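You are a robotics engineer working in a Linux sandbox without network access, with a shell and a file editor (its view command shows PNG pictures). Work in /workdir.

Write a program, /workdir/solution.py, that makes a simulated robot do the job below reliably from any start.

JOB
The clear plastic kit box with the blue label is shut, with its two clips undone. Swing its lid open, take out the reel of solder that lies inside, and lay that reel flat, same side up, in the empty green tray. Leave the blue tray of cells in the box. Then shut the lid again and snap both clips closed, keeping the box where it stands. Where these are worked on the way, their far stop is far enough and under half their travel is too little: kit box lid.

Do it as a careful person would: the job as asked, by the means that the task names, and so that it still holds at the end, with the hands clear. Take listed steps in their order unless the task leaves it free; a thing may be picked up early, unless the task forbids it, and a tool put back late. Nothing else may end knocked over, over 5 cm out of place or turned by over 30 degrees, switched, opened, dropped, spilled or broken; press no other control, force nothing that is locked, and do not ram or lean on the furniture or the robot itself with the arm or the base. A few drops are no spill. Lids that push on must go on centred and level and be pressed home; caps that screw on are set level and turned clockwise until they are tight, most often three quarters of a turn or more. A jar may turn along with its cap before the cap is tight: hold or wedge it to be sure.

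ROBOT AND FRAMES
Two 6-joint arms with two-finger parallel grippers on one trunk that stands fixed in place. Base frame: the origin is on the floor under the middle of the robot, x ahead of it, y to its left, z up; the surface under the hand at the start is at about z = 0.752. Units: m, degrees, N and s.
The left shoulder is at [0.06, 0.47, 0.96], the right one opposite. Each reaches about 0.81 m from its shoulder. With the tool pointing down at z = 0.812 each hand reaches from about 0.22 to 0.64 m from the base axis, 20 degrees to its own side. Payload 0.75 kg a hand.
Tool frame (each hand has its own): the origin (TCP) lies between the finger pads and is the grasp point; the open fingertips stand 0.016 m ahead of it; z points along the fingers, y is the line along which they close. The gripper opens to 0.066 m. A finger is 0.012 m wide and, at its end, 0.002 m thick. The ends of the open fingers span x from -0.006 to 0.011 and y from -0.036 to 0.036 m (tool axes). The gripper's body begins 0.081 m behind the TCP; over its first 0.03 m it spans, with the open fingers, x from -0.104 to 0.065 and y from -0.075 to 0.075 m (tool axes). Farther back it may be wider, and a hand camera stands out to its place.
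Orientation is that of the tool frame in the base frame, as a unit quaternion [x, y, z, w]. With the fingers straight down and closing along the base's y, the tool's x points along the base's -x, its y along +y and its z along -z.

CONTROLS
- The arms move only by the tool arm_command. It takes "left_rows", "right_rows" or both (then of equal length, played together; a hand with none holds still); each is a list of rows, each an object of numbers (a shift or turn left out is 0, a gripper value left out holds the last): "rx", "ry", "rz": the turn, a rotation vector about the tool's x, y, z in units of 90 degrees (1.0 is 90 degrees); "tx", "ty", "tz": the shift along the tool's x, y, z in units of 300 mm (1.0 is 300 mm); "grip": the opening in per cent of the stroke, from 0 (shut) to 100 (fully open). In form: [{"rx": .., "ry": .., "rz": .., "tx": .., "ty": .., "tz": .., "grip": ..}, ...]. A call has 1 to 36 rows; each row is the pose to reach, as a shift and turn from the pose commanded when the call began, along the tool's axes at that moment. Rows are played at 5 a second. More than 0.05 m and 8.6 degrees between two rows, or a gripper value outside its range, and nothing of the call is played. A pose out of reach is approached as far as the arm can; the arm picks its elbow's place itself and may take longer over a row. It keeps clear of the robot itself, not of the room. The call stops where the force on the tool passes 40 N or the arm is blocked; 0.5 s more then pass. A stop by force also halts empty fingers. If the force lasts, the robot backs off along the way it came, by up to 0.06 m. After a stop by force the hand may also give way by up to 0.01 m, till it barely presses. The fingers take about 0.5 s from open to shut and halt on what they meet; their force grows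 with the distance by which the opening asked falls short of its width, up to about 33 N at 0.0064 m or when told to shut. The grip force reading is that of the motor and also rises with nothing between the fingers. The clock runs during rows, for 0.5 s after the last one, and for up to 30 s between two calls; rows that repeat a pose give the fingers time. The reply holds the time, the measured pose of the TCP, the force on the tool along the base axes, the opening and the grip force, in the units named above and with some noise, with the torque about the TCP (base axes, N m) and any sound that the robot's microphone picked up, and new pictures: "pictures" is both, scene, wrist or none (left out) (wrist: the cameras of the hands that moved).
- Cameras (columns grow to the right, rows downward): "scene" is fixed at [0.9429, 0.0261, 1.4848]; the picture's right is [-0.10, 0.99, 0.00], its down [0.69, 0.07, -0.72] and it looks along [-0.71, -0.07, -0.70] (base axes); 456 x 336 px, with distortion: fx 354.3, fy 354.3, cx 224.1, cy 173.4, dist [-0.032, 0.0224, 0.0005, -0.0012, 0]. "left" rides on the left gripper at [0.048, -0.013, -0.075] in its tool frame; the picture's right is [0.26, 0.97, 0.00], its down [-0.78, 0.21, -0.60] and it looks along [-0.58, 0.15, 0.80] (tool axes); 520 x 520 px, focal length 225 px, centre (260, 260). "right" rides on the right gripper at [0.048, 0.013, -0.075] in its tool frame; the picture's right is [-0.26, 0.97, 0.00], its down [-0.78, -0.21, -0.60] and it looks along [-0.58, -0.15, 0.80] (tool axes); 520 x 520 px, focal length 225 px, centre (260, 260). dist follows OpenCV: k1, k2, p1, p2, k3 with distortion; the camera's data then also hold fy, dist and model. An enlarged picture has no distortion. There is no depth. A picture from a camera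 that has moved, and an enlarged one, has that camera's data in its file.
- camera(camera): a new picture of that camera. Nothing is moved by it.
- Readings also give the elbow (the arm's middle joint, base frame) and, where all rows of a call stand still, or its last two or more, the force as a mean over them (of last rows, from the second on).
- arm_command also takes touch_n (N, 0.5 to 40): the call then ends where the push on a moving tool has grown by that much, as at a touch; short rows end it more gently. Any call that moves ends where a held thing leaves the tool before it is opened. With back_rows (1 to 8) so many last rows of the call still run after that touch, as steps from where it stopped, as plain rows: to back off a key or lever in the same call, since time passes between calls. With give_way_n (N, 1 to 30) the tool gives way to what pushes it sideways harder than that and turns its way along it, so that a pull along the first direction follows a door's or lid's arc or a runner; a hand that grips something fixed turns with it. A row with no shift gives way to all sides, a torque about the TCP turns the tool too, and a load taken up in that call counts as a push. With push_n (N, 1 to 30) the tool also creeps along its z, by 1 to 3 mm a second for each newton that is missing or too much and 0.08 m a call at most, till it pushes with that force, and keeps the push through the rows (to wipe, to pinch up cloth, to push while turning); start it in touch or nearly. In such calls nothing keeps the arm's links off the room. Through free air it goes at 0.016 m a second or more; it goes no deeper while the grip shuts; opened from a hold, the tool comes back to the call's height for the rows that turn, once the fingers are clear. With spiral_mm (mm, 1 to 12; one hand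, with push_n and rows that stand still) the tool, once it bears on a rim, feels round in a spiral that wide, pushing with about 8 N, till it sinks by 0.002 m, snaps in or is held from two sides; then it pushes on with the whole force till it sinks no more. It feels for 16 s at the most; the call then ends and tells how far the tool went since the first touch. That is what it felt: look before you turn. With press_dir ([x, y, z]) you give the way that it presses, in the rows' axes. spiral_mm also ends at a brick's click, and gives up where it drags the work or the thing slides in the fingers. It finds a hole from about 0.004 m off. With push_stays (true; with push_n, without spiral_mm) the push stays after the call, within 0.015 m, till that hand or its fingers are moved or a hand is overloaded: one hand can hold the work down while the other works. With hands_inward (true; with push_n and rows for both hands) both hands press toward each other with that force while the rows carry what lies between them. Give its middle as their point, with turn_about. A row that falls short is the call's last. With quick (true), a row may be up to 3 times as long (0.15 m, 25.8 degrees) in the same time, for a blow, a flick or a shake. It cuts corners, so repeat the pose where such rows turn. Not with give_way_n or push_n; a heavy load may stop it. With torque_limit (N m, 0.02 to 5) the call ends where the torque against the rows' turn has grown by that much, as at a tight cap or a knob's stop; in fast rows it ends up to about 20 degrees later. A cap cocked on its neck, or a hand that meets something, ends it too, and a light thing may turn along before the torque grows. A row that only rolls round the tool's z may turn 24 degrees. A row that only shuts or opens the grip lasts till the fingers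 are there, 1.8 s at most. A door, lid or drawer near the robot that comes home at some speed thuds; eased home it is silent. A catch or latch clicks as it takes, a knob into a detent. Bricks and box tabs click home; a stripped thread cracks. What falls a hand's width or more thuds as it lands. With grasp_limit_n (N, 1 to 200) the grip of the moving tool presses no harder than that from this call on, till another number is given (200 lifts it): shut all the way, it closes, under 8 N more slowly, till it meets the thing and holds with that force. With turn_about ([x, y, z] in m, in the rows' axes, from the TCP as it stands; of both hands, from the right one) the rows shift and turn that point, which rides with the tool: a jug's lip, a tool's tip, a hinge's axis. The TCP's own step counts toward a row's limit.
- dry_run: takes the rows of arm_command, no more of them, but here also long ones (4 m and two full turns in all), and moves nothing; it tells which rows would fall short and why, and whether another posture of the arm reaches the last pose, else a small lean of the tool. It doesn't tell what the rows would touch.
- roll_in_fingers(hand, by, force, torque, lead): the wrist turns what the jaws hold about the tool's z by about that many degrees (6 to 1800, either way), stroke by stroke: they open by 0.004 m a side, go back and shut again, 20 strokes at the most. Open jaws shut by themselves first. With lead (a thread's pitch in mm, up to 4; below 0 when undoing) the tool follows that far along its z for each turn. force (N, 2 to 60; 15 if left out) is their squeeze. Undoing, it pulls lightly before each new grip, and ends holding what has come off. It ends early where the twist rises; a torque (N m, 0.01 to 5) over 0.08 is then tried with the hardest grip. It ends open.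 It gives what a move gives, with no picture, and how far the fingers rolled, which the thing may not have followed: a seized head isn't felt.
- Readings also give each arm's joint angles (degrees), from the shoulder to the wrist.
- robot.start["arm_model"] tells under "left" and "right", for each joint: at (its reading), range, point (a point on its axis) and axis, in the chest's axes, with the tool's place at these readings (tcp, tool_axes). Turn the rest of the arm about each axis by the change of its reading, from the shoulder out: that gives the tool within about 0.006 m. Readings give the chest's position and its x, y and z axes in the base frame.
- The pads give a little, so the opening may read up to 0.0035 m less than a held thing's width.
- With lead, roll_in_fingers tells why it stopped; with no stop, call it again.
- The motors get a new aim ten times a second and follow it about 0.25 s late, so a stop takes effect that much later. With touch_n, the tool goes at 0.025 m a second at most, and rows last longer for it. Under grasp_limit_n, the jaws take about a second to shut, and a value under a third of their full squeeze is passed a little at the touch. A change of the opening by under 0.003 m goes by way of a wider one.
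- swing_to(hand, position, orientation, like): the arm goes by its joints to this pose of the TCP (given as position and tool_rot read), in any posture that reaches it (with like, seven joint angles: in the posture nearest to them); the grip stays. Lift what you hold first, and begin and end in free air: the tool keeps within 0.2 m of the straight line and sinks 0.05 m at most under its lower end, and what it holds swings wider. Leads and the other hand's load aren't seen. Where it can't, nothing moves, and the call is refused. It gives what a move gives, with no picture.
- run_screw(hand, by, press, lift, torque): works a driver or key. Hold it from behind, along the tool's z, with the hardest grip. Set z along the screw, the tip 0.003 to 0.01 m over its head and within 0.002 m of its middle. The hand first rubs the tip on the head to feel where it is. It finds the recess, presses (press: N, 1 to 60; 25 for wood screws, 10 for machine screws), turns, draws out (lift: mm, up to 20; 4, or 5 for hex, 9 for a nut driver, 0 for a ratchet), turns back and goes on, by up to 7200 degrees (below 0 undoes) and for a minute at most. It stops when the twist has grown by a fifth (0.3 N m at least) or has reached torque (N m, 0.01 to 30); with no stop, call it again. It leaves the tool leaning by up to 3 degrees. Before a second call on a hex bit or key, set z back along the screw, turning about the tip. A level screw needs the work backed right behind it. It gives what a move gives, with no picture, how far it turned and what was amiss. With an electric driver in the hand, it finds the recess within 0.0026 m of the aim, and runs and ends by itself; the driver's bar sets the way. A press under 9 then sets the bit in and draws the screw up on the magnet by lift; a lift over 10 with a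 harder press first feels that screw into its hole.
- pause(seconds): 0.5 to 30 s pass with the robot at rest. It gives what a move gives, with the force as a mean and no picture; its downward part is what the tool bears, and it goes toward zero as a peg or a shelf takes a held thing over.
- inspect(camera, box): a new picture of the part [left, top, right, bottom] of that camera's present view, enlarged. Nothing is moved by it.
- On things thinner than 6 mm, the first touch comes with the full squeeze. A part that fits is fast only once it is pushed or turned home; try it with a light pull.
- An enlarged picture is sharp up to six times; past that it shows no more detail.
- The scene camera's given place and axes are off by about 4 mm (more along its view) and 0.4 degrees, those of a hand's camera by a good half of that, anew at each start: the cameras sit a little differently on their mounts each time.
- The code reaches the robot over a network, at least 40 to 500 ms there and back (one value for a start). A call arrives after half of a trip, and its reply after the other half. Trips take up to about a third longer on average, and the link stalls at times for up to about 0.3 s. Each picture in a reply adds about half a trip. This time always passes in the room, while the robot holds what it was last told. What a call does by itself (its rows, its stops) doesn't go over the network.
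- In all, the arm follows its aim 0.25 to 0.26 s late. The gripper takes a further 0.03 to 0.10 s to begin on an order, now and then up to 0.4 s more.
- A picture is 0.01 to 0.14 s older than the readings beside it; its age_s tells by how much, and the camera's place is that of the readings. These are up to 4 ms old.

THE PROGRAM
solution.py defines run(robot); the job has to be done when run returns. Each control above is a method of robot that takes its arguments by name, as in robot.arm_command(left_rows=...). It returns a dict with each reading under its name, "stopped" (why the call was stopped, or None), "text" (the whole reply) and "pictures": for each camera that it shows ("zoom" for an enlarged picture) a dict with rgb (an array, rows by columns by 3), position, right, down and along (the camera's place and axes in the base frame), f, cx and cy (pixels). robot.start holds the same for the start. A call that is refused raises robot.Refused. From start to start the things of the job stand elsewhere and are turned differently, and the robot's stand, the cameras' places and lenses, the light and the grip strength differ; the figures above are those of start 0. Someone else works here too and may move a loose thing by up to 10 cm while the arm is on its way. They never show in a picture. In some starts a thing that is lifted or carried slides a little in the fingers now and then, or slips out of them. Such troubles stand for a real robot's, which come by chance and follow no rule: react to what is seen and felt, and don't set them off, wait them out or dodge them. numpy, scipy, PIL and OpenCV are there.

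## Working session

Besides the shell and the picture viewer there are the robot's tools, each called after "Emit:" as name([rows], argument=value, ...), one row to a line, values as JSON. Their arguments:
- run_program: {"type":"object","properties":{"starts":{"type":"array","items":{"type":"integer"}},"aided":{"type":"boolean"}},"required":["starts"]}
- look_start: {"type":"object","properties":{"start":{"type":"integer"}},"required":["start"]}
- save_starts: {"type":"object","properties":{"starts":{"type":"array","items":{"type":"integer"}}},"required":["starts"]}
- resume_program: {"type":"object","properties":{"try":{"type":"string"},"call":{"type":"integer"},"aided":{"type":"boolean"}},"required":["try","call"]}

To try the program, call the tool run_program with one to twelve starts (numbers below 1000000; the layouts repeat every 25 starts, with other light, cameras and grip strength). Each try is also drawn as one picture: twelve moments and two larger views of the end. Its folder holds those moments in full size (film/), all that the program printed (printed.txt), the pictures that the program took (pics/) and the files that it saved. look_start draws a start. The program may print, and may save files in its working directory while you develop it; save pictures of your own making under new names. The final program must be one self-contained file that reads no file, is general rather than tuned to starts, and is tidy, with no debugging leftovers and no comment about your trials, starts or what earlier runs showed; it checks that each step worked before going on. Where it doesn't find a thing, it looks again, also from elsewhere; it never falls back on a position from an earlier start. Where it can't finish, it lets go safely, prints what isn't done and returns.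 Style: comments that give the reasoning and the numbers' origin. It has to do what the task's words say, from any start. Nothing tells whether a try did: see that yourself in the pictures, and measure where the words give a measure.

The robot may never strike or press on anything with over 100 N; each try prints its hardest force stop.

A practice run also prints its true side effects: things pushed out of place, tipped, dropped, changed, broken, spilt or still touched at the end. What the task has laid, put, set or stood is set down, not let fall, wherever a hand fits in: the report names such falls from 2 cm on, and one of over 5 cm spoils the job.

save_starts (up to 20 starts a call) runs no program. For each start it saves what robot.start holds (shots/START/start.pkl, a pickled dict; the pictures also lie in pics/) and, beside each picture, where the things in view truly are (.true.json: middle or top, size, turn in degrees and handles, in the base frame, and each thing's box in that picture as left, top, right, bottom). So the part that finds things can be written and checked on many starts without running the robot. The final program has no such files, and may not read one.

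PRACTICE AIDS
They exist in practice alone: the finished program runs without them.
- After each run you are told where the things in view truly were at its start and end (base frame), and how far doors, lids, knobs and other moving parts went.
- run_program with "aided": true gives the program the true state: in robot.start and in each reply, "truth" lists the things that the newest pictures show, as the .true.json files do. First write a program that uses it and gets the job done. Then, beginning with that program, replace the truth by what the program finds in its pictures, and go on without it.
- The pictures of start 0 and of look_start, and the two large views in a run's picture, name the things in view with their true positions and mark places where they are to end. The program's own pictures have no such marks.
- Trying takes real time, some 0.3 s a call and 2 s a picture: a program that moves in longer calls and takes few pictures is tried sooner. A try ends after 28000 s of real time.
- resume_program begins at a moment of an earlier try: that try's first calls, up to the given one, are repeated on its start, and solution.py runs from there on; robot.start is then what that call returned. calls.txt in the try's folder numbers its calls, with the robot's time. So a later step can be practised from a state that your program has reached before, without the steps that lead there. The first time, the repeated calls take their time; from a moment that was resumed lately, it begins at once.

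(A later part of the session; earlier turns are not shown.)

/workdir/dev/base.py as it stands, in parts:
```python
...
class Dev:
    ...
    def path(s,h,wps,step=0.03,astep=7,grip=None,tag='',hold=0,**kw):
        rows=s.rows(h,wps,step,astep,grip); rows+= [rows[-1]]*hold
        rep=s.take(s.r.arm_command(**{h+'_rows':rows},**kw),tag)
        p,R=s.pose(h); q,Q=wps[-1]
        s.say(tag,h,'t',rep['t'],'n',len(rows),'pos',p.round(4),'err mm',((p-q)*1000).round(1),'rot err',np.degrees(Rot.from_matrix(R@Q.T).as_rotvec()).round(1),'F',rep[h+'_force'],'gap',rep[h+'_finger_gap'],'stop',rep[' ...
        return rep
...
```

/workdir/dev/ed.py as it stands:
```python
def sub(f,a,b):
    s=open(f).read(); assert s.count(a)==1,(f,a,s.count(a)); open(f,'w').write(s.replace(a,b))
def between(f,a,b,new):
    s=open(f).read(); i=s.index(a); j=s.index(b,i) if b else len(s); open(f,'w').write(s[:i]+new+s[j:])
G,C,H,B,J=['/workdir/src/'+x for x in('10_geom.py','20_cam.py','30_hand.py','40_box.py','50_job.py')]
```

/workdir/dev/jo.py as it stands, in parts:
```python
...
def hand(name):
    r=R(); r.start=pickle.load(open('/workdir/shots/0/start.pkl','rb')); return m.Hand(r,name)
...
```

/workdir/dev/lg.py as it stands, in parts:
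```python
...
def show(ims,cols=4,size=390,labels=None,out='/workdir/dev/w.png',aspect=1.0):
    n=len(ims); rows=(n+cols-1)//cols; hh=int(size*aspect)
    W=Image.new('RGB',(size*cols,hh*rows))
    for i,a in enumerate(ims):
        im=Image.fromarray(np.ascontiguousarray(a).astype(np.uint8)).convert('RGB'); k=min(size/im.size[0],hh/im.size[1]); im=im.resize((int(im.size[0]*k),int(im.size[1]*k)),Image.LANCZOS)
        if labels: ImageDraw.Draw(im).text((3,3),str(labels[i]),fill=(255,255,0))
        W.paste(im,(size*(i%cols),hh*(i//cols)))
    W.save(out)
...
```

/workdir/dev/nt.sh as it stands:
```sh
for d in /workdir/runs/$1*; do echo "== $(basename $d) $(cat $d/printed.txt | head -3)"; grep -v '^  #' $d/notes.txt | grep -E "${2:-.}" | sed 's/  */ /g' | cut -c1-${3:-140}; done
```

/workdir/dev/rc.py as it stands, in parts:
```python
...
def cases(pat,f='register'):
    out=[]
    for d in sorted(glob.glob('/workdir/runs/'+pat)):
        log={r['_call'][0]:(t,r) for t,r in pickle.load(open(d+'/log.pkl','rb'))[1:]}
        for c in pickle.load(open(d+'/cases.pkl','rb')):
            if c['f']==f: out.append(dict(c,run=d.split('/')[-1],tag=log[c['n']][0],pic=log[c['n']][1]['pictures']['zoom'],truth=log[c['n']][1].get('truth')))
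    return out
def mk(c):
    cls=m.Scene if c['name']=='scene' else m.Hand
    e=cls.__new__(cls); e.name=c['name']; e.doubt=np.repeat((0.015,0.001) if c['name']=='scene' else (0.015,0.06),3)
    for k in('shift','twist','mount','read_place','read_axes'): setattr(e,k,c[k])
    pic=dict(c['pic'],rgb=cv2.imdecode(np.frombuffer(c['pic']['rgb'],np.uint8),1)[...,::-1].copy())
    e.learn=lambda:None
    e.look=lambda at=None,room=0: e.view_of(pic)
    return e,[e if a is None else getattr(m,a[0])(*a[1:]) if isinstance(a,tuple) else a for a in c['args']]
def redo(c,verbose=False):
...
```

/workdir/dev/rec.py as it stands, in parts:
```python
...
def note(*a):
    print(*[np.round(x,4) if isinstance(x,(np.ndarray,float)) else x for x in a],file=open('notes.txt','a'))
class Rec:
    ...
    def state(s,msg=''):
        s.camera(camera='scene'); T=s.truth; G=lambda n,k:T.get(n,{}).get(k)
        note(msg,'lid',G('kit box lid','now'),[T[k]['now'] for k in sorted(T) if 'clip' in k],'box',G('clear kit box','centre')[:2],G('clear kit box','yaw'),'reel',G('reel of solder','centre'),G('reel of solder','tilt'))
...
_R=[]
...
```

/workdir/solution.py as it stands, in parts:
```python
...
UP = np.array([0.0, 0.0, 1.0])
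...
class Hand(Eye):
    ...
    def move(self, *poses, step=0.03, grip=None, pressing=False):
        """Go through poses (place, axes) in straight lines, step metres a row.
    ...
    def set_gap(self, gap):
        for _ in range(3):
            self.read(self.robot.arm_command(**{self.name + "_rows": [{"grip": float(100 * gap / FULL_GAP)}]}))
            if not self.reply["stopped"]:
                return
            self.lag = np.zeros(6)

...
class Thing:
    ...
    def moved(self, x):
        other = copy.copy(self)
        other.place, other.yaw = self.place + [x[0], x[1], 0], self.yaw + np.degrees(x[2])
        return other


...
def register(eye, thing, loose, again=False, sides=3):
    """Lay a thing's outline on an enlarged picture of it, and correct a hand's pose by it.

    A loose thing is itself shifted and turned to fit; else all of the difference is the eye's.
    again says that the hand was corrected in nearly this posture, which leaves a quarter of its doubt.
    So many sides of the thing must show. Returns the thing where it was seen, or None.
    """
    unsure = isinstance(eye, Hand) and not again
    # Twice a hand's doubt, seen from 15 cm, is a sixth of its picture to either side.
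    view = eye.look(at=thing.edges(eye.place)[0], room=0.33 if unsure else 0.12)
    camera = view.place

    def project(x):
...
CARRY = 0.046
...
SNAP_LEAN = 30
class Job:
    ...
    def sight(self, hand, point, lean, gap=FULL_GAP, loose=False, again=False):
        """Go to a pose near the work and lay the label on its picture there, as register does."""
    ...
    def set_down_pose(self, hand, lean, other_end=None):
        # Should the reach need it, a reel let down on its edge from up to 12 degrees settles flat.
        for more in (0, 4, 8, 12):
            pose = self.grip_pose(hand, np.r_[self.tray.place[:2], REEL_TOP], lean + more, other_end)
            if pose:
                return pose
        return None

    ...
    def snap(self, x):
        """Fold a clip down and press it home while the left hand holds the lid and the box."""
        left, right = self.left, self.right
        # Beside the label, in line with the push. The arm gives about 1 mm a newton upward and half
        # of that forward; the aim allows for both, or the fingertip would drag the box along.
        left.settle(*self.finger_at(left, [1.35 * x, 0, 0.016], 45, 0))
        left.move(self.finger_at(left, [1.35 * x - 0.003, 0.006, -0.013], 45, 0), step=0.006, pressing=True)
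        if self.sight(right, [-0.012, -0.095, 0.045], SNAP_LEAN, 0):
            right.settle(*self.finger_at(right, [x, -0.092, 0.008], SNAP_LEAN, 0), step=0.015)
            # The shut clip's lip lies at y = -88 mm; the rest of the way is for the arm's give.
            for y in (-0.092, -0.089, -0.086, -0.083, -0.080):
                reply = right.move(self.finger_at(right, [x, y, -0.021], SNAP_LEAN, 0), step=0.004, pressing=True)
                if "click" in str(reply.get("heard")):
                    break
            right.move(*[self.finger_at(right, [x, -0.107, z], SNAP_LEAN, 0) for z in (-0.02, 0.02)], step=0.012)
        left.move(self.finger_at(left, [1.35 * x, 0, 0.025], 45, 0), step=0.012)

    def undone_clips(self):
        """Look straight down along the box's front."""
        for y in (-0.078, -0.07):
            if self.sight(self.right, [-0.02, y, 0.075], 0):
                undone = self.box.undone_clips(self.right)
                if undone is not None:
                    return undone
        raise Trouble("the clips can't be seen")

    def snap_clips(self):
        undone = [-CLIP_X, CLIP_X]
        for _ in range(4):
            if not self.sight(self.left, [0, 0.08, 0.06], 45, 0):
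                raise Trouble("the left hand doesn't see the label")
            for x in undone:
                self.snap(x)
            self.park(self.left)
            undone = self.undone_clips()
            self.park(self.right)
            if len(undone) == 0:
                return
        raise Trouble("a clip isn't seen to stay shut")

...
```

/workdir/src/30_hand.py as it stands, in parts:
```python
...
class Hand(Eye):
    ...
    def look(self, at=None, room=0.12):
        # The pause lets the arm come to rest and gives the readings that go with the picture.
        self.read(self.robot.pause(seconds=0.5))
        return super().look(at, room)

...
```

Emit:
run_program(starts=[15,16,21,22,23,24,25,26], aided=true)

```text
start 15: the program ran to its end; ended at 176 s after 111 calls; force stops 0; side effects: none; picture: runs/022_start15/film.png
truly, at the start (base frame, m): kit box lid middle [0.374, -0.042, 0.791], turned to -0.0 degrees (shut 0.0, open 186.0); reel of solder middle [0.41, -0.05, 0.766], turned -90.0 degrees; parts tray top [0.562, -0.04, 0.754], turned 157.0 degrees; left kit box clip middle [0.328, -0.133, 0.786], turned to 80.0 degrees (shut 0.0, open 80.0); yellow wire reel middle [0.38, 0.1, 0.763], turned -90.0 degrees; fresh alkaline cell middle [0.325, -0.008, 0.761], turned 0.0 degrees; fresh alkaline cell middle [0.325, -0.025, 0.761], turned 0.0 degrees; clear kit box middle [0.375, -0.041, 0.769], turned 0.0 degrees; fresh alkaline cell middle [0.325, -0.042, 0.761], turned 0.0 degrees; fresh alkaline cell middle [0.325, -0.059, 0.761], turned 0.0 degrees; tray of fresh cells middle [0.325, -0.05, 0.76], turned 0.0 degrees; fresh alkaline cell middle [0.325, -0.076, 0.761], turned 0.0 degrees; fresh alkaline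 cell middle [0.325, -0.093, 0.761], turned 0.0 degrees; parts tray middle [0.562, -0.04, 0.764], turned 157.0 degrees; sealed controller board pack middle [0.536, -0.309, 0.76], turned 0.0 degrees; sealed character display pack middle [0.479, -0.414, 0.761], turned 0.0 degrees
truly, at the end (base frame, m): kit box lid middle [0.375, -0.042, 0.791], turned to -0.0 degrees (shut 0.0, open 186.0); reel of solder middle [0.566, -0.04, 0.767], turned -71.0 degrees; parts tray top [0.562, -0.04, 0.754], turned 157.0 degrees; right kit box clip middle [0.422, -0.126, 0.781], turned to -0.0 degrees (shut 0.0, open 80.0); left kit box clip middle [0.328, -0.126, 0.779], turned to 0.0 degrees (shut 0.0, open 80.0); yellow wire reel middle [0.38, 0.1, 0.763], turned -90.0 degrees; sealed controller board pack middle [0.536, -0.309, 0.76], turned 0.0 degrees; fresh alkaline cell middle [0.325, -0.093, 0.761], turned 0.0 degrees; sealed character display pack middle [0.479, -0.414, 0.761], turned 0.0 degrees; fresh alkaline cell middle [0.325, -0.076, 0.761], turned 0.0 degrees; ultrasonic sensor middle [0.546, -0.359, 0.759], turned -103.0 degrees; fresh alkaline cell middle [0.325, -0.008, 0.761], turned 0.0 degrees; fresh alkaline cell middle [0.325, -0.059, 0.761], turned 0.0 degrees; sealed diode pack middle [0.553, -0.399, 0.758], turned 0.0 degrees; fresh alkaline cell middle [0.325, -0.025, 0.761], turned 0.0 degrees; clear kit box middle [0.375, -0.042, 0.769], turned 0.0 degrees
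truly, parts that move: kit box lid turns from 0 (shut) to 186 (open) degrees: -0 at the start, -0 to 181.5 on the way, -0 at the end; left kit box clip turns from 0 (shut) to 80 (open) degrees: 80 at the start, 0 to 80 on the way, 0 at the end; right kit box clip turns from 0 (shut) to 80 (open) degrees: 80 at the start, -0 to 80 on the way, -0 at the end; ctrl key slides from 0 (shut) to 4 (open) mm: -0 at the start, -0 to -0 on the way, -0 at the end; fn key slides from 0 (shut) to 4 (open) mm: -0 at the start, -0 to -0 on the way, -0 at the end; shift key slides from 0 (shut) to 4 (open) mm: -0 at the start, -0 to -0 on the way, -0 at the end

start 16: the program ran to its end; ended at 199 s after 113 calls; force stops 0; side effects: none; picture: runs/022_start16/film.png
truly, at the start (base frame, m): kit box lid middle [0.324, 0.008, 0.791], turned to -0.0 degrees (shut 0.0, open 186.0); reel of solder middle [0.36, 0.0, 0.766], turned -90.0 degrees; parts tray top [0.568, 0.045, 0.754], turned -17.0 degrees; left kit box clip middle [0.278, -0.083, 0.786], turned to 80.0 degrees (shut 0.0, open 80.0); yellow wire reel middle [0.33, 0.15, 0.763], turned -90.0 degrees; clear kit box middle [0.325, 0.008, 0.769], turned 0.0 degrees; fresh alkaline cell middle [0.275, 0.042, 0.761], turned 0.0 degrees; fresh alkaline cell middle [0.275, 0.025, 0.761], turned 0.0 degrees; fresh alkaline cell middle [0.275, 0.008, 0.761], turned 0.0 degrees; fresh alkaline cell middle [0.275, -0.009, 0.761], turned 0.0 degrees; tray of fresh cells middle [0.275, 0.0, 0.76], turned 0.0 degrees; fresh alkaline cell middle [0.275, -0.026, 0.761], turned 0.0 degrees; fresh alkaline cell middle [0.275, -0.043, 0.761], turned 0.0 degrees; parts tray middle [0.568, 0.045, 0.764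], turned -17.0 degrees; sealed controller board pack middle [0.486, -0.259, 0.76], turned 0.0 degrees; sealed character display pack middle [0.429, -0.365, 0.761], turned 0.0 degrees
truly, at the end (base frame, m): kit box lid middle [0.325, 0.007, 0.791], turned to -0.0 degrees (shut 0.0, open 186.0); reel of solder middle [0.569, 0.043, 0.767], turned -54.0 degrees; parts tray top [0.568, 0.045, 0.754], turned -17.0 degrees; right kit box clip middle [0.372, -0.077, 0.781], turned to 0.0 degrees (shut 0.0, open 80.0); left kit box clip middle [0.278, -0.077, 0.779], turned to -0.0 degrees (shut 0.0, open 80.0); yellow wire reel middle [0.33, 0.15, 0.763], turned -90.0 degrees; sealed controller board pack middle [0.486, -0.259, 0.76], turned 0.0 degrees; fresh alkaline cell middle [0.275, -0.043, 0.761], turned 0.0 degrees; sealed character display pack middle [0.429, -0.365, 0.761], turned 0.0 degrees; fresh alkaline cell middle [0.275, -0.026, 0.761], turned 0.0 degrees; fresh alkaline cell middle [0.275, 0.042, 0.761], turned 0.0 degrees; ultrasonic sensor middle [0.496, -0.309, 0.759], turned -103.0 degrees; fresh alkaline cell middle [0.275, -0.009, 0.761], turned 0.0 degrees; fresh alkaline cell middle [0.275, 0.025, 0.761], turned 0.0 degrees; sealed diode pack middle [0.503, -0.349, 0.758], turned 0.0 degrees; clear kit box middle [0.325, 0.008, 0.769], turned 0.0 degrees
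truly, parts that move: kit box lid turns from 0 (shut) to 186 (open) degrees: -0 at the start, -0 to 181.5 on the way, -0 at the end; left kit box clip turns from 0 (shut) to 80 (open) degrees: 80 at the start, -0 to 80 on the way, -0 at the end; right kit box clip turns from 0 (shut) to 80 (open) degrees: 80 at the start, 0 to 80 on the way, 0 at the end; ctrl key slides from 0 (shut) to 4 (open) mm: -0 at the start, -0 to -0 on the way, -0 at the end; fn key slides from 0 (shut) to 4 (open) mm: -0 at the start, -0 to -0 on the way, -0 at the end; shift key slides from 0 (shut) to 4 (open) mm: -0 at the start, -0 to -0 on the way, -0 at the end; caps key slides from 0 (shut) to 4 (open) mm: -0 at the start, -0 to -0 on the way, -0 at the end; alt key slides from 0 (shut) to 4 (open) mm: -0 at the start, -0 to -0 on the way, -0 at the end

start 21: the program ran to its end; ended at 195 s after 114 calls; force stops 0; side effects: none; picture: runs/022_start21/film.png
truly, at the start (base frame, m): kit box lid middle [0.324, 0.008, 0.791], turned to -0.0 degrees (shut 0.0, open 186.0); reel of solder middle [0.36, 0.0, 0.766], turned -90.0 degrees; parts tray top [0.603, 0.029, 0.754], turned -40.0 degrees; left kit box clip middle [0.278, -0.083, 0.786], turned to 80.0 degrees (shut 0.0, open 80.0); yellow wire reel middle [0.33, 0.15, 0.763], turned -90.0 degrees; fresh alkaline cell middle [0.275, -0.043, 0.761], turned 0.0 degrees; fresh alkaline cell middle [0.275, 0.042, 0.761], turned 0.0 degrees; clear kit box middle [0.325, 0.009, 0.769], turned 0.0 degrees; fresh alkaline cell middle [0.275, 0.025, 0.761], turned 0.0 degrees; fresh alkaline cell middle [0.275, -0.026, 0.761], turned 0.0 degrees; fresh alkaline cell middle [0.275, 0.008, 0.761],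 turned 0.0 degrees; fresh alkaline cell middle [0.275, -0.009, 0.761], turned 0.0 degrees; tray of fresh cells middle [0.275, 0.0, 0.76], turned 0.0 degrees; sealed controller board pack middle [0.486, -0.259, 0.76], turned 0.0 degrees; ultrasonic sensor middle [0.496, -0.309, 0.759], turned -103.0 degrees; sealed character display pack middle [0.429, -0.364, 0.761], turned 0.0 degrees
truly, at the end (base frame, m): kit box lid middle [0.324, 0.008, 0.791], turned to -0.0 degrees (shut 0.0, open 186.0); reel of solder middle [0.61, 0.028, 0.767], turned -95.0 degrees; parts tray top [0.603, 0.029, 0.754], turned -40.0 degrees; right kit box clip middle [0.37, -0.077, 0.781], turned to -0.0 degrees (shut 0.0, open 80.0); left kit box clip middle [0.276, -0.076, 0.779], turned to 0.0 degrees (shut 0.0, open 80.0); yellow wire reel middle [0.33, 0.15, 0.763], turned -90.0 degrees; sealed controller board pack middle [0.486, -0.259, 0.76], turned 0.0 degrees; fresh alkaline cell middle [0.274, -0.043, 0.761], turned -1.0 degrees; sealed character display pack middle [0.429, -0.364, 0.761], turned 0.0 degrees; fresh alkaline cell middle [0.274, -0.026, 0.761], turned -1.0 degrees; fresh alkaline cell middle [0.275, 0.042, 0.761], turned -1.0 degrees; ultrasonic sensor middle [0.496, -0.309, 0.759], turned -103.0 degrees; fresh alkaline cell middle [0.274, -0.009, 0.761], turned -1.0 degrees; fresh alkaline cell middle [0.274, 0.025, 0.761], turned -1.0 degrees; sealed diode pack middle [0.503, -0.349, 0.758], turned 0.0 degrees; clear kit box middle [0.324, 0.008, 0.769], turned -1.0 degrees
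truly, parts that move: kit box lid turns from 0 (shut) to 186 (open) degrees: -0 at the start, -0 to 181.5 on the way, -0 at the end; left kit box clip turns from 0 (shut) to 80 (open) degrees: 80 at the start, 0 to 80 on the way, 0 at the end; right kit box clip turns from 0 (shut) to 80 (open) degrees: 80 at the start, -0 to 80 on the way, -0 at the end; ctrl key slides from 0 (shut) to 4 (open) mm: -0 at the start, -0 to -0 on the way, -0 at the end; fn key slides from 0 (shut) to 4 (open) mm: -0 at the start, -0 to -0 on the way, -0 at the end; shift key slides from 0 (shut) to 4 (open) mm: -0 at the start, -0 to -0 on the way, -0 at the end; caps key slides from 0 (shut) to 4 (open) mm: -0 at the start, -0 to -0 on the way, -0 at the end; alt key slides from 0 (shut) to 4 (open) mm: -0 at the start, -0 to -0 on the way, -0 at the end

start 22: the program ran to its end; ended at 159 s after 112 calls; force stops 0; side effects: none; picture: runs/022_start22/film.png
truly, at the start (base frame, m): kit box lid middle [0.324, 0.008, 0.791], turned to -0.0 degrees (shut 0.0, open 186.0); reel of solder middle [0.36, 0.0, 0.766], turned -90.0 degrees; parts tray top [0.612, 0.063, 0.754], turned 8.0 degrees; left kit box clip middle [0.278, -0.083, 0.786], turned to 80.0 degrees (shut 0.0, open 80.0); yellow wire reel middle [0.33, 0.15, 0.763], turned -90.0 degrees; fresh alkaline cell middle [0.275, 0.042, 0.761], turned 0.0 degrees; clear kit box middle [0.325, 0.009, 0.769], turned 0.0 degrees; fresh alkaline cell middle [0.275, 0.025, 0.761], turned 0.0 degrees; fresh alkaline cell middle [0.275, -0.043, 0.761], turned 0.0 degrees; fresh alkaline cell middle [0.275, 0.008, 0.761], turned 0.0 degrees; fresh alkaline cell middle [0.275, -0.026, 0.761], turned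 0.0 degrees; fresh alkaline cell middle [0.275, -0.009, 0.761], turned 0.0 degrees; tray of fresh cells middle [0.275, 0.0, 0.76], turned 0.0 degrees; sealed controller board pack middle [0.486, -0.259, 0.76], turned 0.0 degrees; sealed character display pack middle [0.429, -0.364, 0.761], turned 0.0 degrees; ultrasonic sensor middle [0.496, -0.309, 0.759], turned -103.0 degrees
truly, at the end (base frame, m): kit box lid middle [0.325, 0.009, 0.791], turned to -0.0 degrees (shut 0.0, open 186.0); reel of solder middle [0.615, 0.063, 0.767], turned -45.0 degrees; parts tray top [0.612, 0.063, 0.754], turned 8.0 degrees; right kit box clip middle [0.373, -0.075, 0.781], turned to -0.0 degrees (shut 0.0, open 80.0); left kit box clip middle [0.279, -0.076, 0.779], turned to 0.0 degrees (shut 0.0, open 80.0); yellow wire reel middle [0.33, 0.15, 0.763], turned -90.0 degrees; sealed controller board pack middle [0.486, -0.259, 0.76], turned 0.0 degrees; fresh alkaline cell middle [0.276, -0.043, 0.761], turned 0.0 degrees; sealed character display pack middle [0.429, -0.364, 0.761], turned 0.0 degrees; fresh alkaline cell middle [0.276, -0.026, 0.761], turned 0.0 degrees; fresh alkaline cell middle [0.275, 0.042, 0.761], turned 0.0 degrees; ultrasonic sensor middle [0.496, -0.309, 0.759], turned -103.0 degrees; fresh alkaline cell middle [0.276, -0.009, 0.761], turned 0.0 degrees; fresh alkaline cell middle [0.275, 0.025, 0.761], turned 0.0 degrees; clear kit box middle [0.325, 0.009, 0.769], turned 0.0 degrees; sealed diode pack middle [0.503, -0.349, 0.758], turned 0.0 degrees
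truly, parts that move: kit box lid turns from 0 (shut) to 186 (open) degrees: -0 at the start, -0 to 181.5 on the way, -0 at the end; left kit box clip turns from 0 (shut) to 80 (open) degrees: 80 at the start, 0 to 80 on the way, 0 at the end; right kit box clip turns from 0 (shut) to 80 (open) degrees: 80 at the start, -0 to 80 on the way, -0 at the end; ctrl key slides from 0 (shut) to 4 (open) mm: -0 at the start, -0 to -0 on the way, -0 at the end; shift key slides from 0 (shut) to 4 (open) mm: -0 at the start, -0 to -0 on the way, -0 at the end; fn key slides from 0 (shut) to 4 (open) mm: -0 at the start, -0 to -0 on the way, -0 at the end; caps key slides from 0 (shut) to 4 (open) mm: -0 at the start, -0 to -0 on the way, -0 at the end; tab key slides from 0 (shut) to 4 (open) mm: -0 at the start, -0 to -0 on the way, -0 at the end

start 23: the program ran to its end; ended at 180 s after 116 calls; force stops 0; side effects: none; picture: runs/022_start23/film.png
truly, at the start (base frame, m): kit box lid middle [0.374, 0.008, 0.791], turned to -0.0 degrees (shut 0.0, open 186.0); reel of solder middle [0.41, 0.0, 0.766], turned -90.0 degrees; parts tray top [0.592, 0.01, 0.754], turned -63.0 degrees; fresh alkaline cell middle [0.325, -0.043, 0.761], turned 0.0 degrees; fresh alkaline cell middle [0.325, -0.026, 0.761], turned 0.0 degrees; fresh alkaline cell middle [0.325, -0.009, 0.761], turned 0.0 degrees; fresh alkaline cell middle [0.325, 0.008, 0.761], turned 0.0 degrees; tray of fresh cells middle [0.325, 0.0, 0.76], turned 0.0 degrees; fresh alkaline cell middle [0.325, 0.042, 0.761], turned 0.0 degrees; clear kit box middle [0.375, 0.009, 0.769], turned 0.0 degrees; fresh alkaline cell middle [0.325, 0.025, 0.761], turned 0.0 degrees; yellow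 wire reel middle [0.38, 0.15, 0.763], turned -90.0 degrees; sealed controller board pack middle [0.536, -0.259, 0.76], turned 0.0 degrees; sealed character display pack middle [0.479, -0.364, 0.761], turned 0.0 degrees; ultrasonic sensor middle [0.546, -0.309, 0.759], turned -103.0 degrees; sealed diode pack middle [0.553, -0.349, 0.758], turned 0.0 degrees
truly, at the end (base frame, m): kit box lid middle [0.374, 0.008, 0.791], turned to -0.0 degrees (shut 0.0, open 186.0); reel of solder middle [0.595, 0.009, 0.767], turned -105.0 degrees; parts tray top [0.592, 0.01, 0.754], turned -64.0 degrees; right kit box clip middle [0.422, -0.076, 0.781], turned to -0.0 degrees (shut 0.0, open 80.0); left kit box clip middle [0.328, -0.076, 0.779], turned to -0.0 degrees (shut 0.0, open 80.0); yellow wire reel middle [0.38, 0.15, 0.763], turned -90.0 degrees; sealed controller board pack middle [0.536, -0.259, 0.76], turned 0.0 degrees; fresh alkaline cell middle [0.325, -0.043, 0.761], turned 0.0 degrees; sealed character display pack middle [0.479, -0.364, 0.761], turned 0.0 degrees; fresh alkaline cell middle [0.325, -0.026, 0.761], turned 0.0 degrees; fresh alkaline cell middle [0.324, 0.042, 0.761], turned 0.0 degrees; ultrasonic sensor middle [0.546, -0.309, 0.759], turned -103.0 degrees; fresh alkaline cell middle [0.325, -0.009, 0.761], turned 0.0 degrees; fresh alkaline cell middle [0.324, 0.025, 0.761], turned 0.0 degrees; sealed diode pack middle [0.553, -0.349, 0.758], turned 0.0 degrees; clear kit box middle [0.375, 0.008, 0.769], turned 0.0 degrees
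truly, parts that move: kit box lid turns from 0 (shut) to 186 (open) degrees: -0 at the start, -0 to 181.5 on the way, -0 at the end; right kit box clip turns from 0 (shut) to 80 (open) degrees: 80 at the start, -0 to 80 on the way, -0 at the end; left kit box clip turns from 0 (shut) to 80 (open) degrees: 80 at the start, -0 to 80 on the way, -0 at the end; ctrl key slides from 0 (shut) to 4 (open) mm: -0 at the start, -0 to -0 on the way, -0 at the end; fn key slides from 0 (shut) to 4 (open) mm: -0 at the start, -0 to -0 on the way, -0 at the end; shift key slides from 0 (shut) to 4 (open) mm: -0 at the start, -0 to -0 on the way, -0 at the end; alt key slides from 0 (shut) to 4 (open) mm: -0 at the start, -0 to -0 on the way, -0 at the end; caps key slides from 0 (shut) to 4 (open) mm: -0 at the start, -0 to -0 on the way, -0 at the end

start 24: the program ran to its end; ended at 149 s after 111 calls; force stops 0; side effects: none; picture: runs/022_start24/film.png
truly, at the start (base frame, m): kit box lid middle [0.374, -0.092, 0.791], turned to -0.0 degrees (shut 0.0, open 186.0); reel of solder middle [0.41, -0.1, 0.766], turned -90.0 degrees; parts tray top [0.575, -0.117, 0.754], turned 90.0 degrees; left kit box clip middle [0.328, -0.183, 0.786], turned to 80.0 degrees (shut 0.0, open 80.0); fresh alkaline cell middle [0.325, -0.058, 0.761], turned 0.0 degrees; fresh alkaline cell middle [0.325, -0.075, 0.761], turned 0.0 degrees; yellow wire reel middle [0.38, 0.05, 0.763], turned -90.0 degrees; fresh alkaline cell middle [0.325, -0.092, 0.761], turned 0.0 degrees; fresh alkaline cell middle [0.325, -0.109, 0.761], turned 0.0 degrees; tray of fresh cells middle [0.325, -0.1, 0.76], turned 0.0 degrees; clear kit box middle [0.375, -0.091, 0.769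], turned 0.0 degrees; fresh alkaline cell middle [0.325, -0.126, 0.761], turned 0.0 degrees; fresh alkaline cell middle [0.325, -0.143, 0.761], turned 0.0 degrees; sealed controller board pack middle [0.536, -0.359, 0.76], turned 0.0 degrees; sealed character display pack middle [0.479, -0.464, 0.761], turned 0.0 degrees; ultrasonic sensor middle [0.546, -0.409, 0.759], turned -103.0 degrees
truly, at the end (base frame, m): kit box lid middle [0.375, -0.092, 0.791], turned to -0.0 degrees (shut 0.0, open 186.0); reel of solder middle [0.581, -0.116, 0.767], turned -85.0 degrees; parts tray top [0.575, -0.117, 0.754], turned 90.0 degrees; right kit box clip middle [0.422, -0.176, 0.781], turned to -0.0 degrees (shut 0.0, open 80.0); left kit box clip middle [0.328, -0.176, 0.779], turned to 0.0 degrees (shut 0.0, open 80.0); yellow wire reel middle [0.38, 0.05, 0.763], turned -90.0 degrees; sealed controller board pack middle [0.536, -0.359, 0.76], turned 0.0 degrees; fresh alkaline cell middle [0.325, -0.143, 0.761], turned 0.0 degrees; fresh alkaline cell middle [0.325, -0.126, 0.761], turned 0.0 degrees; sealed character display pack middle [0.479, -0.464, 0.761], turned 0.0 degrees; fresh alkaline cell middle [0.325, -0.058, 0.761], turned 0.0 degrees; ultrasonic sensor middle [0.546, -0.409, 0.759], turned -103.0 degrees; fresh alkaline cell middle [0.325, -0.109, 0.761], turned 0.0 degrees; clear kit box middle [0.375, -0.092, 0.769], turned 0.0 degrees; fresh alkaline cell middle [0.325, -0.075, 0.761], turned 0.0 degrees; sealed diode pack middle [0.553, -0.449, 0.758], turned 0.0 degrees
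truly, parts that move: kit box lid turns from 0 (shut) to 186 (open) degrees: -0 at the start, -0 to 181.5 on the way, -0 at the end; left kit box clip turns from 0 (shut) to 80 (open) degrees: 80 at the start, 0 to 80 on the way, 0 at the end; right kit box clip turns from 0 (shut) to 80 (open) degrees: 80 at the start, -0 to 80 on the way, -0 at the end; ctrl key slides from 0 (shut) to 4 (open) mm: -0 at the start, -0 to -0 on the way, -0 at the end; fn key slides from 0 (shut) to 4 (open) mm: -0 at the start, -0 to -0 on the way, -0 at the end; shift key slides from 0 (shut) to 4 (open) mm: -0 at the start, -0 to -0 on the way, -0 at the end; alt key slides from 0 (shut) to 4 (open) mm: -0 at the start, -0 to -0 on the way, -0 at the end; caps key slides from 0 (shut) to 4 (open) mm: -0 at the start, -0 to -0 on the way, -0 at the end

start 25: the program ran to its end; ended at 174 s after 112 calls; force stops 0; side effects: none; picture: runs/022_start25/film.png
truly, at the start (base frame, m): kit box lid middle [0.324, 0.008, 0.791], turned to -0.0 degrees (shut 0.0, open 186.0); reel of solder middle [0.36, 0.0, 0.766], turned -90.0 degrees; parts tray top [0.532, -0.007, 0.754], turned -178.0 degrees; right kit box clip middle [0.372, -0.083, 0.787], turned to 80.0 degrees (shut 0.0, open 80.0); left kit box clip middle [0.278, -0.083, 0.786], turned to 80.0 degrees (shut 0.0, open 80.0); yellow wire reel middle [0.33, 0.15, 0.763], turned -90.0 degrees; clear kit box middle [0.325, 0.009, 0.769], turned 0.0 degrees; fresh alkaline cell middle [0.275, 0.042, 0.761], turned 0.0 degrees; fresh alkaline cell middle [0.275, 0.025, 0.761], turned 0.0 degrees; fresh alkaline cell middle [0.275, 0.008, 0.761], turned 0.0 degrees; fresh alkaline cell middle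 [0.275, -0.009, 0.761], turned 0.0 degrees; tray of fresh cells middle [0.275, 0.0, 0.76], turned 0.0 degrees; fresh alkaline cell middle [0.275, -0.026, 0.761], turned 0.0 degrees; fresh alkaline cell middle [0.275, -0.043, 0.761], turned 0.0 degrees; parts tray middle [0.532, -0.007, 0.764], turned -178.0 degrees; sealed controller board pack middle [0.486, -0.259, 0.76], turned 0.0 degrees
truly, at the end (base frame, m): kit box lid middle [0.324, 0.008, 0.791], turned to -0.0 degrees (shut 0.0, open 186.0); reel of solder middle [0.532, -0.007, 0.767], turned -65.0 degrees; parts tray top [0.532, -0.007, 0.754], turned -178.0 degrees; right kit box clip middle [0.372, -0.076, 0.781], turned to -0.0 degrees (shut 0.0, open 80.0); left kit box clip middle [0.278, -0.076, 0.779], turned to 0.0 degrees (shut 0.0, open 80.0); yellow wire reel middle [0.33, 0.15, 0.763], turned -90.0 degrees; sealed controller board pack middle [0.486, -0.259, 0.76], turned 0.0 degrees; fresh alkaline cell middle [0.275, -0.043, 0.761], turned 0.0 degrees; fresh alkaline cell middle [0.275, -0.026, 0.761], turned 0.0 degrees; sealed character display pack middle [0.429, -0.364, 0.761], turned 0.0 degrees; fresh alkaline cell middle [0.274, 0.042, 0.761], turned 0.0 degrees; ultrasonic sensor middle [0.496, -0.309, 0.759], turned -103.0 degrees; fresh alkaline cell middle [0.275, -0.009, 0.761], turned 0.0 degrees; fresh alkaline cell middle [0.274, 0.025, 0.761], turned 0.0 degrees; clear kit box middle [0.325, 0.008, 0.769], turned 0.0 degrees; tray of fresh cells middle [0.275, 0.0, 0.76], turned 0.0 degrees
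truly, parts that move: kit box lid turns from 0 (shut) to 186 (open) degrees: -0 at the start, -0 to 181.5 on the way, -0 at the end; right kit box clip turns from 0 (shut) to 80 (open) degrees: 80 at the start, -0 to 80 on the way, -0 at the end; left kit box clip turns from 0 (shut) to 80 (open) degrees: 80 at the start, 0 to 80 on the way, 0 at the end; ctrl key slides from 0 (shut) to 4 (open) mm: -0 at the start, -0 to -0 on the way, -0 at the end; fn key slides from 0 (shut) to 4 (open) mm: -0 at the start, -0 to -0 on the way, -0 at the end; shift key slides from 0 (shut) to 4 (open) mm: -0 at the start, -0 to -0 on the way, -0 at the end; alt key slides from 0 (shut) to 4 (open) mm: -0 at the start, -0 to -0 on the way, -0 at the end; caps key slides from 0 (shut) to 4 (open) mm: -0 at the start, -0 to -0 on the way, -0 at the end

start 26: the program ran to its end; ended at 178 s after 122 calls; force stops 0; side effects: none; picture: runs/022_start26/film.png
truly, at the start (base frame, m): kit box lid middle [0.374, 0.158, 0.791], turned to -0.0 degrees (shut 0.0, open 186.0); reel of solder middle [0.41, 0.15, 0.766], turned -90.0 degrees; parts tray top [0.682, 0.203, 0.754], turned 87.0 degrees; fresh alkaline cell middle [0.325, 0.107, 0.761], turned 0.0 degrees; fresh alkaline cell middle [0.325, 0.124, 0.761], turned 0.0 degrees; fresh alkaline cell middle [0.325, 0.141, 0.761], turned 0.0 degrees; tray of fresh cells middle [0.325, 0.15, 0.76], turned 0.0 degrees; fresh alkaline cell middle [0.325, 0.158, 0.761], turned 0.0 degrees; clear kit box middle [0.375, 0.159, 0.769], turned 0.0 degrees; fresh alkaline cell middle [0.325, 0.175, 0.761], turned 0.0 degrees; fresh alkaline cell middle [0.325, 0.192, 0.761], turned 0.0 degrees; sealed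 controller board pack middle [0.536, -0.109, 0.76], turned 0.0 degrees; yellow wire reel middle [0.38, 0.3, 0.763], turned -90.0 degrees; sealed character display pack middle [0.479, -0.214, 0.761], turned 0.0 degrees; ultrasonic sensor middle [0.546, -0.159, 0.759], turned -103.0 degrees; sealed diode pack middle [0.553, -0.199, 0.758], turned 0.0 degrees
truly, at the end (base frame, m): kit box lid middle [0.376, 0.157, 0.791], turned to -0.0 degrees (shut 0.0, open 186.0); reel of solder middle [0.682, 0.204, 0.767], turned -101.0 degrees; parts tray top [0.682, 0.203, 0.754], turned 87.0 degrees; right kit box clip middle [0.423, 0.073, 0.781], turned to -0.0 degrees (shut 0.0, open 80.0); left kit box clip middle [0.329, 0.073, 0.779], turned to 0.0 degrees (shut 0.0, open 80.0); yellow wire reel middle [0.38, 0.3, 0.763], turned -90.0 degrees; sealed controller board pack middle [0.536, -0.109, 0.76], turned 0.0 degrees; fresh alkaline cell middle [0.326, 0.106, 0.761], turned 0.0 degrees; sealed character display pack middle [0.479, -0.214, 0.761], turned 0.0 degrees; fresh alkaline cell middle [0.326, 0.191, 0.761], turned 0.0 degrees; fresh alkaline cell middle [0.326, 0.123, 0.761], turned 0.0 degrees; ultrasonic sensor middle [0.546, -0.159, 0.759], turned -103.0 degrees; fresh alkaline cell middle [0.326, 0.174, 0.761], turned 0.0 degrees; fresh alkaline cell middle [0.326, 0.14, 0.761], turned 0.0 degrees; sealed diode pack middle [0.553, -0.199, 0.758], turned 0.0 degrees; clear kit box middle [0.376, 0.158, 0.769], turned 0.0 degrees
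truly, parts that move: kit box lid turns from 0 (shut) to 186 (open) degrees: -0 at the start, -0 to 181.5 on the way, -0 at the end; right kit box clip turns from 0 (shut) to 80 (open) degrees: 80 at the start, -0 to 80 on the way, -0 at the end; left kit box clip turns from 0 (shut) to 80 (open) degrees: 80 at the start, 0 to 80 on the way, 0 at the end; ctrl key slides from 0 (shut) to 4 (open) mm: -0 at the start, -0 to -0 on the way, -0 at the end; fn key slides from 0 (shut) to 4 (open) mm: -0 at the start, -0 to -0 on the way, -0 at the end; shift key slides from 0 (shut) to 4 (open) mm: -0 at the start, -0 to -0 on the way, -0 at the end; caps key slides from 0 (shut) to 4 (open) mm: -0 at the start, -0 to -0 on the way, -0 at the end; tab key slides from 0 (shut) to 4 (open) mm: -0 at the start, -0 to -0 on the way, -0 at the end
Stopped: the clips can't be seen. Not done: snap the clips.
```

```bash
cd /workdir; sh dev/nt.sh 022 '^!|register.*None|find_reel.*None|False' 130 | grep -v click; sh dev/nt.sh 022_start26 '.' 120 | tail -8;  python3 dev/rc.py '022*' | grep -v 'scene shut_lid'; python3 - <<'EOF'
import sys; sys.path.insert(0,'/workdir/dev')
from rc import *
C=[c for c in cases('022*') if c['out']=='None' and not ('shut_lid/register' in c['tag'])]
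ims=[redo(c)[2] for c in C]; lab=[f"{c['run']} {c['n']}" for c in C]
for c in cases('022_start26','undone_clips'): ims.append(mk(c)[0].look().rgb); lab.append('clips')
show(ims,cols=4,size=380,labels=lab)
EOF
```

```text
== 022_start15 
 surprise r [-2. 1. 2.] [ 0.2 0. -0.4] {'loose': False}
> 70 register scene -> None
== 022_start16 
 surprise l [0. 9. 6.] [-0.3 0.1 0.8] {'loose': False}
> 73 register scene -> None
== 022_start21 
 surprise l [3. 5. 6.] [-0.1 -0.9 0.2] {'loose': False}
> 72 register scene -> None
== 022_start22 
 surprise l [-2. 6. 8.] [-0.7 -0.6 0.8] {'loose': False}
> 71 register scene -> None
== 022_start23 
 surprise l [-4. 0. 7.] [-0.7 -1. 0.5] {'loose': False}
> 72 register scene -> None
== 022_start24 
 surprise r [-0. -5. 3.] [ 0.5 -1.3 -0.3] {'loose': False}
> 70 register scene -> None
== 022_start25 
 surprise r [-7. 2. -1.] [-0.4 -0.2 -0.8] {'loose': False}
> 70 register scene -> None
== 022_start26 Stopped: the clips can't be seen. Not done: snap the clips.
 surprise l [-6. 1. 0.] [ 0.8 -1.9 0.1] {'loose': False}
> 71 register scene -> None
> 109 register r[[-2.8 -1.2 -0.8] [ 0.3 0.1 0.2 0.6 -0.9 -0.6]] -> None
> 112 register r[[-2.8 -1.2 -0.8] [ 0.3 0.1 0.2 0.6 -0.9 -0.6]] -> None
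> 115 register r[[-2.8 -1.2 -0.8] [ 0.3 0.1 0.2 0.6 -0.9 -0.6]] -> None
> 118 register r[[-2.8 -1.2 -0.8] [ 0.3 0.1 0.2 0.6 -0.9 -0.6]] -> None
> 98 register r[[-2.8 -1.2 -0.8] [ 0.3 0.1 0.2 0.6 -0.9 -0.6]] -> Box [0.3688 0.1563] -0.2
! 102 snap_clips/snap/move click 
> 104 snap -> None
 T lid -0.0 [0.0, -0.0] box [0.376, 0.158] 0.0 reel [0.682, 0.204, 0.767] 0
> 109 register r[[-2.8 -1.2 -0.8] [ 0.3 0.1 0.2 0.6 -0.9 -0.6]] -> None
> 112 register r[[-2.8 -1.2 -0.8] [ 0.3 0.1 0.2 0.6 -0.9 -0.6]] -> None
> 115 register r[[-2.8 -1.2 -0.8] [ 0.3 0.1 0.2 0.6 -0.9 -0.6]] -> None
> 118 register r[[-2.8 -1.2 -0.8] [ 0.3 0.1 0.2 0.6 -0.9 -0.6]] -> None
022_start26 109 right one_clips/sight/register/look/look None [0.46 0.   0.71 1.  ] [-0.  -0.   0.   0.1  0.   0.   0.   0.1  0.1]
022_start26 112 right one_clips/sight/register/look/look None [0.21 0.   0.46 1.  ] [-0.  -0.   0.   0.   0.1  0.1  0.1  0.   0.1]
```

View /workdir/dev/w.png

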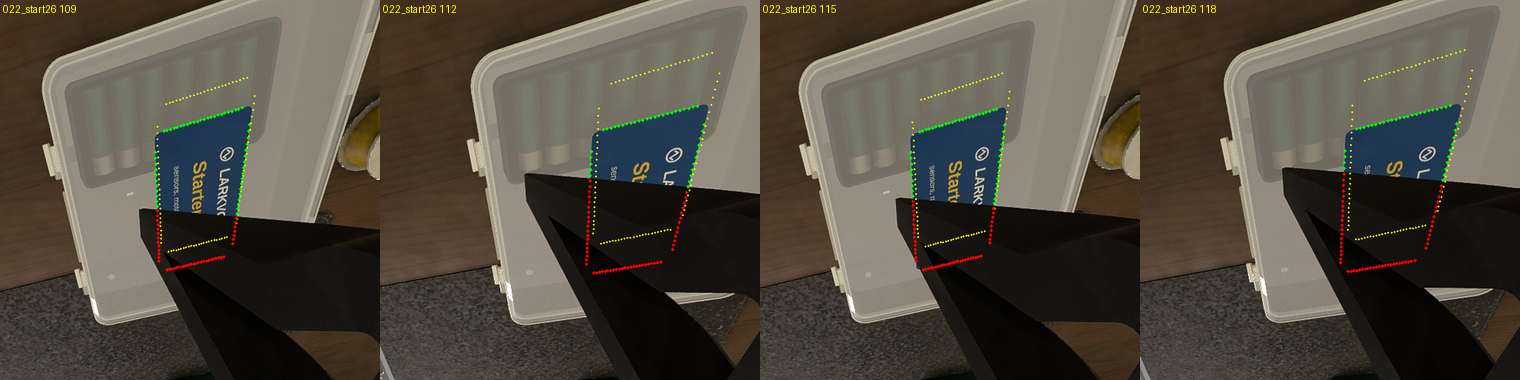

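```bash
cd /workdir; cat > dev/x2.py <<'EOF'
import sys; sys.path.insert(0,'/workdir/dev')
from ed import *
sub(J,'''        if self.sight(right, [-0.012, -0.095, 0.045], SNAP_LEAN, 0):''','''        if self.sight(right, [-0.012, -0.095, 0.045], SNAP_LEAN, 0, loose=True, again=True):''')
sub(J,'''        for y in (-0.078, -0.07):
            if self.sight(self.right, [-0.02, y, 0.075], 0):''','''        for x, y in ((-0.01, -0.078), (-0.025, -0.07)):
            if self.sight(self.right, [x, y, 0.075], 0, loose=True, again=True):''')
sub(J,'''            if not self.sight(self.left, [0, 0.08, 0.06], 45, 0):
                raise''','''            if not self.sight(self.left, [0, 0.08, 0.06], 45, 0, again=True):
                raise''')
sub(J,'''            if not self.sight(self.left, [0, 0.08, 0.06], 45, 0, again=True):''','''            if not self.sight(self.left, [0, 0.08, 0.06], 45, 0, loose=True, again=True):''')
sub(B,'''    again says that the hand was corrected in nearly this posture, which leaves a quarter of its doubt.''','''    again says that the hand was already corrected near this place, which leaves a quarter of its doubt.''')
EOF
python3 dev/x2.py; cat > dev/hook4.py <<'EOF'
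_rc,_lay=Job.reach_clip,Job.lay
_rng=[]
def _rc2(self):
    Job.reach_clip=_rc
    _rng.append(np.random.default_rng(int(np.asarray(self.robot.start['pictures']['scene']['rgb']).sum())))
    a=_rng[0].uniform(0,6.28); d=_rng[0].uniform(0.02,0.1); note('FAKE box',d,a)
    self.box=self.box.moved([d*np.cos(a),d*np.sin(a),0.1]); return _rc(self)
def _lay2(self,hand,lean):
    Job.lay=_lay3
    s=_rng[0].uniform(0.0,0.75); p=self.source[0]+(self.goal[0]-self.source[0])*s+CARRY*UP
    hand.move((p,self.source[1]),step=0.02); hand.set_gap(0.058); hand.set_gap(0.0); _R[0].state('FAKE drop %.2f'%s)
    return False
def _lay3(self,hand,lean):
    Job.lay=_lay
    a=_rng[0].uniform(1.57,4.71); d=_rng[0].uniform(0.02,0.1); note('FAKE tray',d,a)
    self.tray=self.tray.moved([d*np.cos(a),d*np.sin(a),0.1]); self.goal=self.set_down_pose(hand,lean,self.source)
    return _lay(self,hand,lean)
Job.reach_clip,Job.lay=_rc2,_lay2
EOF
cat src/*.py dev/rec.py dev/hook4.py > solution.py
```

```text
(no output)
```

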